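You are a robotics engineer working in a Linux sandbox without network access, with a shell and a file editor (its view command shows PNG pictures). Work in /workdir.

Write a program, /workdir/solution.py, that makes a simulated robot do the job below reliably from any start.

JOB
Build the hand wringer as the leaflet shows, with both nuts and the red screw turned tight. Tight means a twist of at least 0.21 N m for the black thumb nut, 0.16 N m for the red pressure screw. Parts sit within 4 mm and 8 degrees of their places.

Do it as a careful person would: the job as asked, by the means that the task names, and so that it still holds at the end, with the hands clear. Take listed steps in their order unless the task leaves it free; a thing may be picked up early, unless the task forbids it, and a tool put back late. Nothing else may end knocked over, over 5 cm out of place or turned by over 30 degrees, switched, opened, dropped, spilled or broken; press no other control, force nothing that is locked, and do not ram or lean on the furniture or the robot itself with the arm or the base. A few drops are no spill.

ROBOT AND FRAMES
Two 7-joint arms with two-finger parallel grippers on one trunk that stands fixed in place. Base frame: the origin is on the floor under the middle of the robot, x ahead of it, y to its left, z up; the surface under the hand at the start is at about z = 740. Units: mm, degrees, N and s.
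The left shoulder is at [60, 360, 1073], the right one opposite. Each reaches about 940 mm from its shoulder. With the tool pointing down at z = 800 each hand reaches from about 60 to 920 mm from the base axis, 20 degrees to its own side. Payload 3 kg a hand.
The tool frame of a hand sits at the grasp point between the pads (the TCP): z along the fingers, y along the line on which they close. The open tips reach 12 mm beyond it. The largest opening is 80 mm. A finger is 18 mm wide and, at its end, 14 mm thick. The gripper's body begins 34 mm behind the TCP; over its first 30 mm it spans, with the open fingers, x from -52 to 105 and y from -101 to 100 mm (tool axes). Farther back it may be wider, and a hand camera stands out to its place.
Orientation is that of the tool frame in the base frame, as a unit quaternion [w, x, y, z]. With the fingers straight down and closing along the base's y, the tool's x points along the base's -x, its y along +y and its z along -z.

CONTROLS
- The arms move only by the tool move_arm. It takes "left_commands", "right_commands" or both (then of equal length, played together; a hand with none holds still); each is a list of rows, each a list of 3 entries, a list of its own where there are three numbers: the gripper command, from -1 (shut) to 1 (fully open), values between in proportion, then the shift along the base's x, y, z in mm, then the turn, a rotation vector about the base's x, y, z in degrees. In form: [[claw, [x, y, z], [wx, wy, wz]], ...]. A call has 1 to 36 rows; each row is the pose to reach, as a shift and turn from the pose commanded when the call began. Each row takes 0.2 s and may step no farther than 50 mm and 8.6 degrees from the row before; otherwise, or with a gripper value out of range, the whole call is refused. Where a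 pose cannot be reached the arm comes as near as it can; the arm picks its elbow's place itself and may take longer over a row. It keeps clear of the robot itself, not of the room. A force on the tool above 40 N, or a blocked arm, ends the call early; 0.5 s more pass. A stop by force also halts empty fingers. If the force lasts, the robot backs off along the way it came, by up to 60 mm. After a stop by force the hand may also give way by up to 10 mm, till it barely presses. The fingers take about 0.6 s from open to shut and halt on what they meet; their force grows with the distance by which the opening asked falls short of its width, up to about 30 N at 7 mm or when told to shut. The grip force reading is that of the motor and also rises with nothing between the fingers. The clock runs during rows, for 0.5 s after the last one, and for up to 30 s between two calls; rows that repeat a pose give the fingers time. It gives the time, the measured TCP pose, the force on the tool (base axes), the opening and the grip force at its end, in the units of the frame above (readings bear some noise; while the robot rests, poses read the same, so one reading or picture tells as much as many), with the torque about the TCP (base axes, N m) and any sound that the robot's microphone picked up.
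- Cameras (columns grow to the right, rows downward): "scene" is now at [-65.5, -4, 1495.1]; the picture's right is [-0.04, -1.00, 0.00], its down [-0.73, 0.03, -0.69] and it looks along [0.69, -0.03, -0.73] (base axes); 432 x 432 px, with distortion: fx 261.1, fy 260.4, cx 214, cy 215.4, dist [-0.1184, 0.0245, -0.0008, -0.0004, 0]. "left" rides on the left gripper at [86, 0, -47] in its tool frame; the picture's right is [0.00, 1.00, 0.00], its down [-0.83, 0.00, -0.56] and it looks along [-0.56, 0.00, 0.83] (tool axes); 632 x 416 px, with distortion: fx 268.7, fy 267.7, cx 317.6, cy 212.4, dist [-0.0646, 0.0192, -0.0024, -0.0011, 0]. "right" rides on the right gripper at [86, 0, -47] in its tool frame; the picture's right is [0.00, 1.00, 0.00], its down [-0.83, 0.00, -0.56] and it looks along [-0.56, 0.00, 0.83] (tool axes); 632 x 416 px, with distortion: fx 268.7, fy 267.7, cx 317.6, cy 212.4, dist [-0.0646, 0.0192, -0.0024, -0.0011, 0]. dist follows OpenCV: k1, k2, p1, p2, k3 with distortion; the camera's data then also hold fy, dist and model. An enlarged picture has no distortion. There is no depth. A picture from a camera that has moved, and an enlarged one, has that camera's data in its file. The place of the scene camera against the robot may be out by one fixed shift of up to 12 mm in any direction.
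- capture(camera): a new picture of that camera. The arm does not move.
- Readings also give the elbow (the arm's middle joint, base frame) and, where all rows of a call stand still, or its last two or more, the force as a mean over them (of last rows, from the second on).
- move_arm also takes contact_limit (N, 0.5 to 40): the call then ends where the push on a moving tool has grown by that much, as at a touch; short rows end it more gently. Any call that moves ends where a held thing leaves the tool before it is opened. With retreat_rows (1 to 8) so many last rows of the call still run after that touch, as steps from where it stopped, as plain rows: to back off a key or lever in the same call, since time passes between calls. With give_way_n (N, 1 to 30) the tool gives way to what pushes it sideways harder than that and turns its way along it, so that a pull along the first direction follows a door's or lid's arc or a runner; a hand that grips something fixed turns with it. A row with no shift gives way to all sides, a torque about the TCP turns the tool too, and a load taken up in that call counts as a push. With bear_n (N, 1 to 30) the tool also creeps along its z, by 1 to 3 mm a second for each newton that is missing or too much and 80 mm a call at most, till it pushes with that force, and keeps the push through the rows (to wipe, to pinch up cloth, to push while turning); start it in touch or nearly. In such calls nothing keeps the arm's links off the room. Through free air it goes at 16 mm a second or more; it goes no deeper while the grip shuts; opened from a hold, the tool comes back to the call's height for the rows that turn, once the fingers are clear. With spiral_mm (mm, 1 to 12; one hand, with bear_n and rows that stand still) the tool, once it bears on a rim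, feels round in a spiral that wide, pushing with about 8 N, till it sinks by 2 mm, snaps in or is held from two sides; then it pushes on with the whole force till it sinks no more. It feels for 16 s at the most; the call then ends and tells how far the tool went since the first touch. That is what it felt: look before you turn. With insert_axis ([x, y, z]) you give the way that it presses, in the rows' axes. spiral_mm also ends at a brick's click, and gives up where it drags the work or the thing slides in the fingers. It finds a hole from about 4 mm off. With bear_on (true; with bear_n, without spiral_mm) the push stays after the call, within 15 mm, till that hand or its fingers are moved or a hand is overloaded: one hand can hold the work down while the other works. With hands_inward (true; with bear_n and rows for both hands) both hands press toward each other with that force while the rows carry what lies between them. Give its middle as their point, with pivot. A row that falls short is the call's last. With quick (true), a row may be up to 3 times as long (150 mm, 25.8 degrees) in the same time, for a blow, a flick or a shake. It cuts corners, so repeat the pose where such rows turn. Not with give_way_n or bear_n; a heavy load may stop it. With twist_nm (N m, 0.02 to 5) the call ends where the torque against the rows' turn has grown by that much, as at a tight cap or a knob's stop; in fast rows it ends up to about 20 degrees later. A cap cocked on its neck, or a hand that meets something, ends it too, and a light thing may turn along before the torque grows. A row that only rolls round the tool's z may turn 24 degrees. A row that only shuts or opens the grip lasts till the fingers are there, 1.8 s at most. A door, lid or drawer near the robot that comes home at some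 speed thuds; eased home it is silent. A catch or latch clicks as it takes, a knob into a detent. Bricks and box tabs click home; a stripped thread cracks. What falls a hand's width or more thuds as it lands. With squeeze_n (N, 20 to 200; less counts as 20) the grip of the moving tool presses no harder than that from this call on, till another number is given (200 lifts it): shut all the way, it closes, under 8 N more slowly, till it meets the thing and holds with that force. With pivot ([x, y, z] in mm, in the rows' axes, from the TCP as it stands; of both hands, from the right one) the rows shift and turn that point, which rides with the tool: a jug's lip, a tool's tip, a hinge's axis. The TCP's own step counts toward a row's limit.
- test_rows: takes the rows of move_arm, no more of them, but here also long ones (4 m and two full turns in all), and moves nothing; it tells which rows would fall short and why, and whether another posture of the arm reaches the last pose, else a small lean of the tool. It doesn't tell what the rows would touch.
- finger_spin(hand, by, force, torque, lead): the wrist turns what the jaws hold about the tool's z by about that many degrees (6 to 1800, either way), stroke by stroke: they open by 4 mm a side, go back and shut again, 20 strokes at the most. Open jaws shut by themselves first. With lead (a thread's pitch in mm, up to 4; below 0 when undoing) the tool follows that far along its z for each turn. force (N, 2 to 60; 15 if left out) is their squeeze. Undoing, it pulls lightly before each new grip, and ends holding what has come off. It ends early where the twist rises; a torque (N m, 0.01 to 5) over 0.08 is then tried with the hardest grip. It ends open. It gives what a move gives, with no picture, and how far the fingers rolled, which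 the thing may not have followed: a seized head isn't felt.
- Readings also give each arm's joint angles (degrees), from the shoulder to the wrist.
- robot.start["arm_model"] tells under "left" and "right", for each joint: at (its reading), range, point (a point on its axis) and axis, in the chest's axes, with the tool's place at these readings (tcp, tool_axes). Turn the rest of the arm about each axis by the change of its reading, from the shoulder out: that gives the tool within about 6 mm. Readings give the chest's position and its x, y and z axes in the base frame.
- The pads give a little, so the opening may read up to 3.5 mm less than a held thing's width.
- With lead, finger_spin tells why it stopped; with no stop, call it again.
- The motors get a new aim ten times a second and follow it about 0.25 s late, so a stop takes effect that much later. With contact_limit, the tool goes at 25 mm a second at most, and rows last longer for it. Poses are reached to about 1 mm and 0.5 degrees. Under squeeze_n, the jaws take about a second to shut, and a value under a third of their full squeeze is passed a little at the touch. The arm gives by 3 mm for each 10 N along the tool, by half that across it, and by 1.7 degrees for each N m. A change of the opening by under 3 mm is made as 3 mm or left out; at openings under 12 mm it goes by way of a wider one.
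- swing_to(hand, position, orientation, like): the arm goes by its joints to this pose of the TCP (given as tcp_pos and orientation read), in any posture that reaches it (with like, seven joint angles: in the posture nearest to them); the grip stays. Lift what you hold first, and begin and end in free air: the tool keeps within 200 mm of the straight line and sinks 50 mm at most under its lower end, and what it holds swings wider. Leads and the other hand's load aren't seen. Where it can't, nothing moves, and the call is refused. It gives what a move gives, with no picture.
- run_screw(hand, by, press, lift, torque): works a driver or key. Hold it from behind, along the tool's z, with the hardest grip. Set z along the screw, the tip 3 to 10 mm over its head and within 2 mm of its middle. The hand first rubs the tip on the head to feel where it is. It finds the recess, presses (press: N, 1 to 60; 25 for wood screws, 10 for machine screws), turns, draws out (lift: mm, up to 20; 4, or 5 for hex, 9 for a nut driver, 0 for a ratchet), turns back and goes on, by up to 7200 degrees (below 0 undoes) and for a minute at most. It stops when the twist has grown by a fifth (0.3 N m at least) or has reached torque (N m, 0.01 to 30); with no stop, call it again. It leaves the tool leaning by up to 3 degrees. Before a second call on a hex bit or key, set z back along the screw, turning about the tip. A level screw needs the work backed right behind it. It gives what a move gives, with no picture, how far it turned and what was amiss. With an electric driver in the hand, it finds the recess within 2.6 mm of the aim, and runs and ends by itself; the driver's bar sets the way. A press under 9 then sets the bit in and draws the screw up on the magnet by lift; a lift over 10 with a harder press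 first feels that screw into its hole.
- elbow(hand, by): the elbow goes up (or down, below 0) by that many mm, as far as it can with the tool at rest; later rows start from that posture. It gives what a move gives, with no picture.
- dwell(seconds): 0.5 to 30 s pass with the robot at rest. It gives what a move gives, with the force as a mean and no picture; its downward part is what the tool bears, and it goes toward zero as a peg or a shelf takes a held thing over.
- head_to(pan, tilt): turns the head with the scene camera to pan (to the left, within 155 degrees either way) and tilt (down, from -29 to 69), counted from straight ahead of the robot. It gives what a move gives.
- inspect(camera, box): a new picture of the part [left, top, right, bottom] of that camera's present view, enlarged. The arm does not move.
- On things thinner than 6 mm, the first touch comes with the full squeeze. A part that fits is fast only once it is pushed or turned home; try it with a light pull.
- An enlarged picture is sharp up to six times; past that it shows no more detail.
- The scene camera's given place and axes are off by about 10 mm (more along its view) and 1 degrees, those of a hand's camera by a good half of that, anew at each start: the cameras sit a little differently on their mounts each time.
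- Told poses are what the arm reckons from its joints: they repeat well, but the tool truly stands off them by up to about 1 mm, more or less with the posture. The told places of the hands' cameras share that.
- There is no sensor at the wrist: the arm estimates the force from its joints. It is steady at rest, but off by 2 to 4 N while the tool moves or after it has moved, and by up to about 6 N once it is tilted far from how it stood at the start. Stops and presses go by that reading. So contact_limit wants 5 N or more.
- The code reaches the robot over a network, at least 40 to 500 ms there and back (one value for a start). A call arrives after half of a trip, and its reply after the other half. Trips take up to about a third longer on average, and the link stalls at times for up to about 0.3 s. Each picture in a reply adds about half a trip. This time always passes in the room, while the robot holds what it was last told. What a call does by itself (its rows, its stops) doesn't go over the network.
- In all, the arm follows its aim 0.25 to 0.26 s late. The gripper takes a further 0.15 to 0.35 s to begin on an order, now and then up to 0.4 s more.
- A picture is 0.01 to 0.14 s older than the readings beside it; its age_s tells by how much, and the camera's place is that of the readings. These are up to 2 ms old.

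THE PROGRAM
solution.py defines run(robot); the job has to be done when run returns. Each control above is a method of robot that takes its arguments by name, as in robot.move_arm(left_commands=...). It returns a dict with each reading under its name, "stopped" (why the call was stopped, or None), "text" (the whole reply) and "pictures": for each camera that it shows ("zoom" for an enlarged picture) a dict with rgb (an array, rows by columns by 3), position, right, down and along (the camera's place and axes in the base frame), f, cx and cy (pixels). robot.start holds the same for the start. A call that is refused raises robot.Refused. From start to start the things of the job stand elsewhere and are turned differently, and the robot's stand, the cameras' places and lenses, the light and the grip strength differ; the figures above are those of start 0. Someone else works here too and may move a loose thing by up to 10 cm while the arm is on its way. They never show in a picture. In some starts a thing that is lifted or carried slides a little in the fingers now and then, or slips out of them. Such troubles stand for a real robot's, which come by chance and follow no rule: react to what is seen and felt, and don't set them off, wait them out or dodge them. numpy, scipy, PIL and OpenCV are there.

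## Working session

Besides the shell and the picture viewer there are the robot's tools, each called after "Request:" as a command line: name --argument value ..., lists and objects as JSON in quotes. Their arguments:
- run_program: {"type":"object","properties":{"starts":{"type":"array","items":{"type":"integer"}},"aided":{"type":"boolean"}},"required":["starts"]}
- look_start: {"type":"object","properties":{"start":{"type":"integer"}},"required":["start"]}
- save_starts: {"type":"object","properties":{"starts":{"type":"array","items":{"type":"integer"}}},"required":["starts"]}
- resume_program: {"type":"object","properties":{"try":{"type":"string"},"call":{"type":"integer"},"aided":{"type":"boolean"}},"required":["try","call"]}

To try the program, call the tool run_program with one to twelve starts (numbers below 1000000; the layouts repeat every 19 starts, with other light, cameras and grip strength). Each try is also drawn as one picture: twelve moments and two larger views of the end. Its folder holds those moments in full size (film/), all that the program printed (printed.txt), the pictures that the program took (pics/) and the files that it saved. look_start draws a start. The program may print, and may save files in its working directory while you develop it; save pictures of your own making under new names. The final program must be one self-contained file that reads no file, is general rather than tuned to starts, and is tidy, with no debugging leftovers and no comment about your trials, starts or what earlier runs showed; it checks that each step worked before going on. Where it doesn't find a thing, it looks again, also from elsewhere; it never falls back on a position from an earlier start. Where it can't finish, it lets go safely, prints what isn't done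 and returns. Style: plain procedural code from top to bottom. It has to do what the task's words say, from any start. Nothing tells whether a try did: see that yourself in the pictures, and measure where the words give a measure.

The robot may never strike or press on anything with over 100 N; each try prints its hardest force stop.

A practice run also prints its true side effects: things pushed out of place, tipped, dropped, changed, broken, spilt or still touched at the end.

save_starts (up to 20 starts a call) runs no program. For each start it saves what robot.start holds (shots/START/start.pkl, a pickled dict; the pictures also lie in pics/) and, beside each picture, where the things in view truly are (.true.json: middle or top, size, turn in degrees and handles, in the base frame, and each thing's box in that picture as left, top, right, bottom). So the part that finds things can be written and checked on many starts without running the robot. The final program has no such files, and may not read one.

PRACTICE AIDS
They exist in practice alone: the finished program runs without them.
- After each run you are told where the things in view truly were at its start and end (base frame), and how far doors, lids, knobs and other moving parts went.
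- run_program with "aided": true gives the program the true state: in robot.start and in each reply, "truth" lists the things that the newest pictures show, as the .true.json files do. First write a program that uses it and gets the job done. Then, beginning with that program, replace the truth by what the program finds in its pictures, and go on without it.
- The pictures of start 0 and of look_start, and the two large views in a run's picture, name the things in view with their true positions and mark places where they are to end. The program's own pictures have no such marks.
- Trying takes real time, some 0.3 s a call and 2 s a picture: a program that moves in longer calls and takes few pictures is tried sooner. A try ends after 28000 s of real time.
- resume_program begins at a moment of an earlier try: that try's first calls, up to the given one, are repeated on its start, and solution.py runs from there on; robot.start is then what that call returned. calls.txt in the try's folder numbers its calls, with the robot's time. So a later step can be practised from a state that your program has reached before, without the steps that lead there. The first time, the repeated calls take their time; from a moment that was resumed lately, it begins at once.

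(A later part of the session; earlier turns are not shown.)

View /workdir/runs/059_start541/film.png

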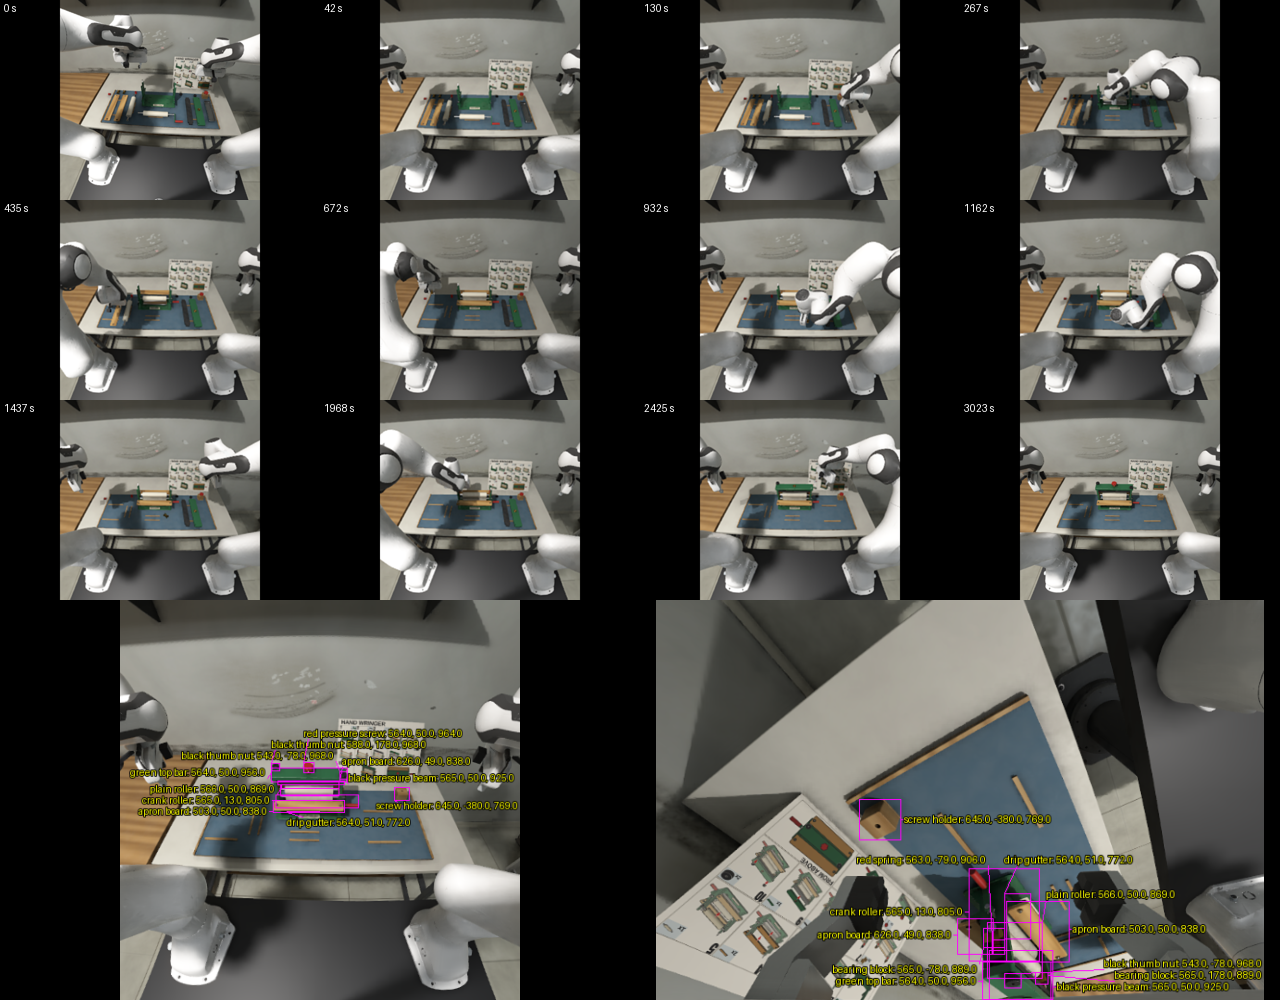

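```bash
cd /workdir && cmp solution.py dev/solution_059.py && echo identical && wc -l solution.py && python3 -m py_compile solution.py && grep -nE "open\(|pickle|truth|imwrite|np\.load|np\.save" solution.py | head; ls runs | grep '^059' ; for d in runs/059_*; do echo "== $d"; cat $d/printed.txt | tail -5; tail -1 $d/calls.txt | cut -c1-120; done
```

```text
identical
1988 solution.py
059_start532
059_start533
059_start534
059_start535
059_start536
059_start537
059_start538
059_start539
059_start540
059_start541
059_start542
059_start543
== runs/059_start532
The wringer is built.
783 1765.9 s elbow
== runs/059_start533
The wringer is built.
787 1758.0 s elbow
== runs/059_start534
The wringer is built.
809 1789.8 s elbow
== runs/059_start535
The wringer is built.
885 1807.9 s elbow
== runs/059_start536
The wringer is built.
1014 2177.1 s elbow
== runs/059_start537
The wringer is built.
911 1988.1 s elbow
== runs/059_start538
The wringer is built.
834 1982.9 s move_arm
== runs/059_start539
The wringer is built.
920 2455.9 s move_arm
== runs/059_start540
The wringer is built.
893 2304.1 s elbow
== runs/059_start541
The wringer is built.
1276 3022.7 s move_arm
== runs/059_start542
The wringer is built.
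777 1657.2 s elbow
== runs/059_start543
The wringer is built.
791 1854.1 s elbow
```

View /tmp/ends.png

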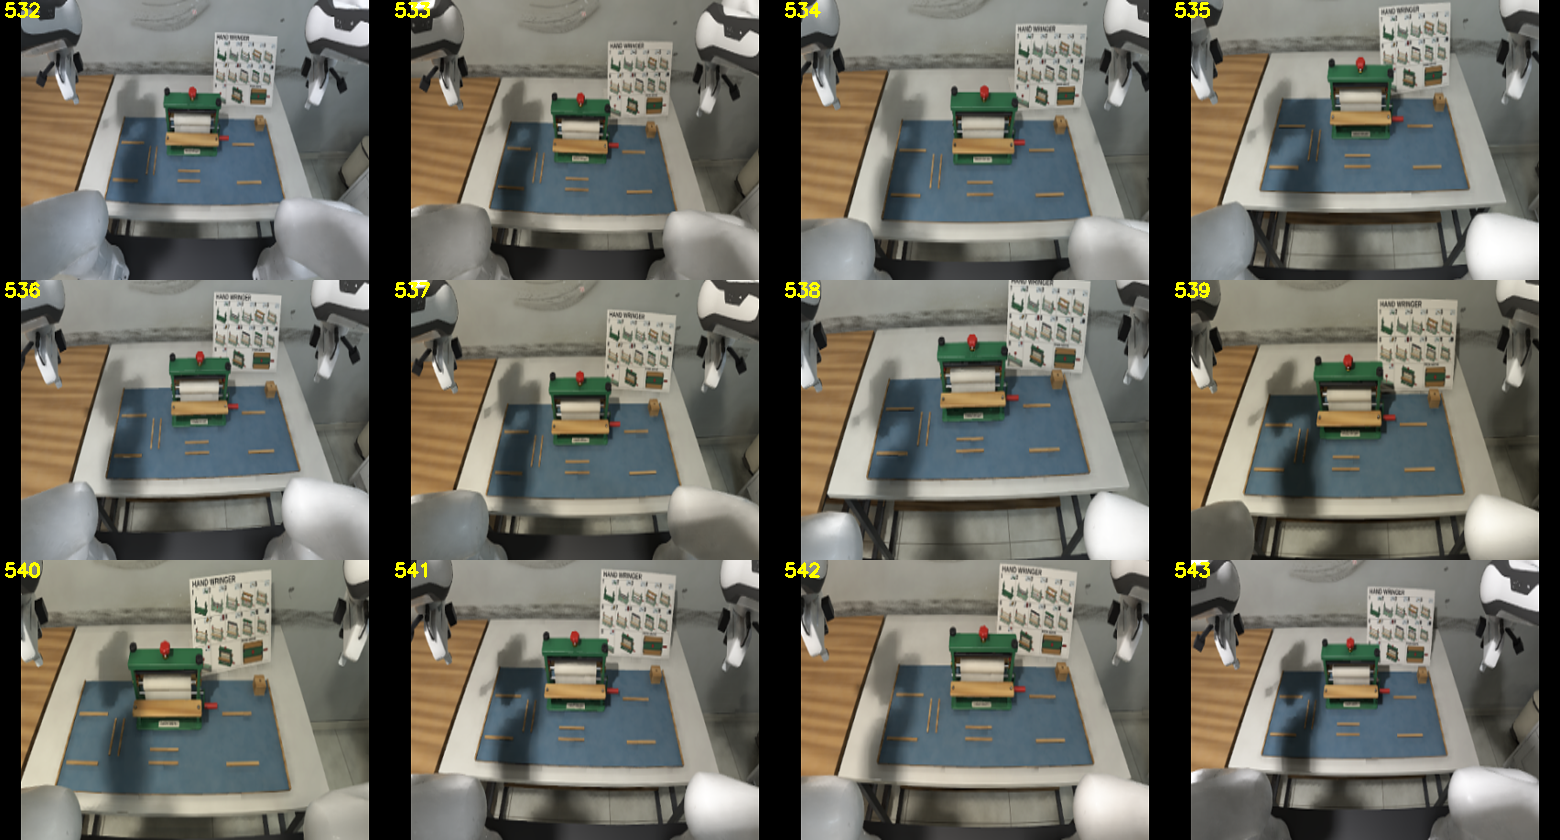

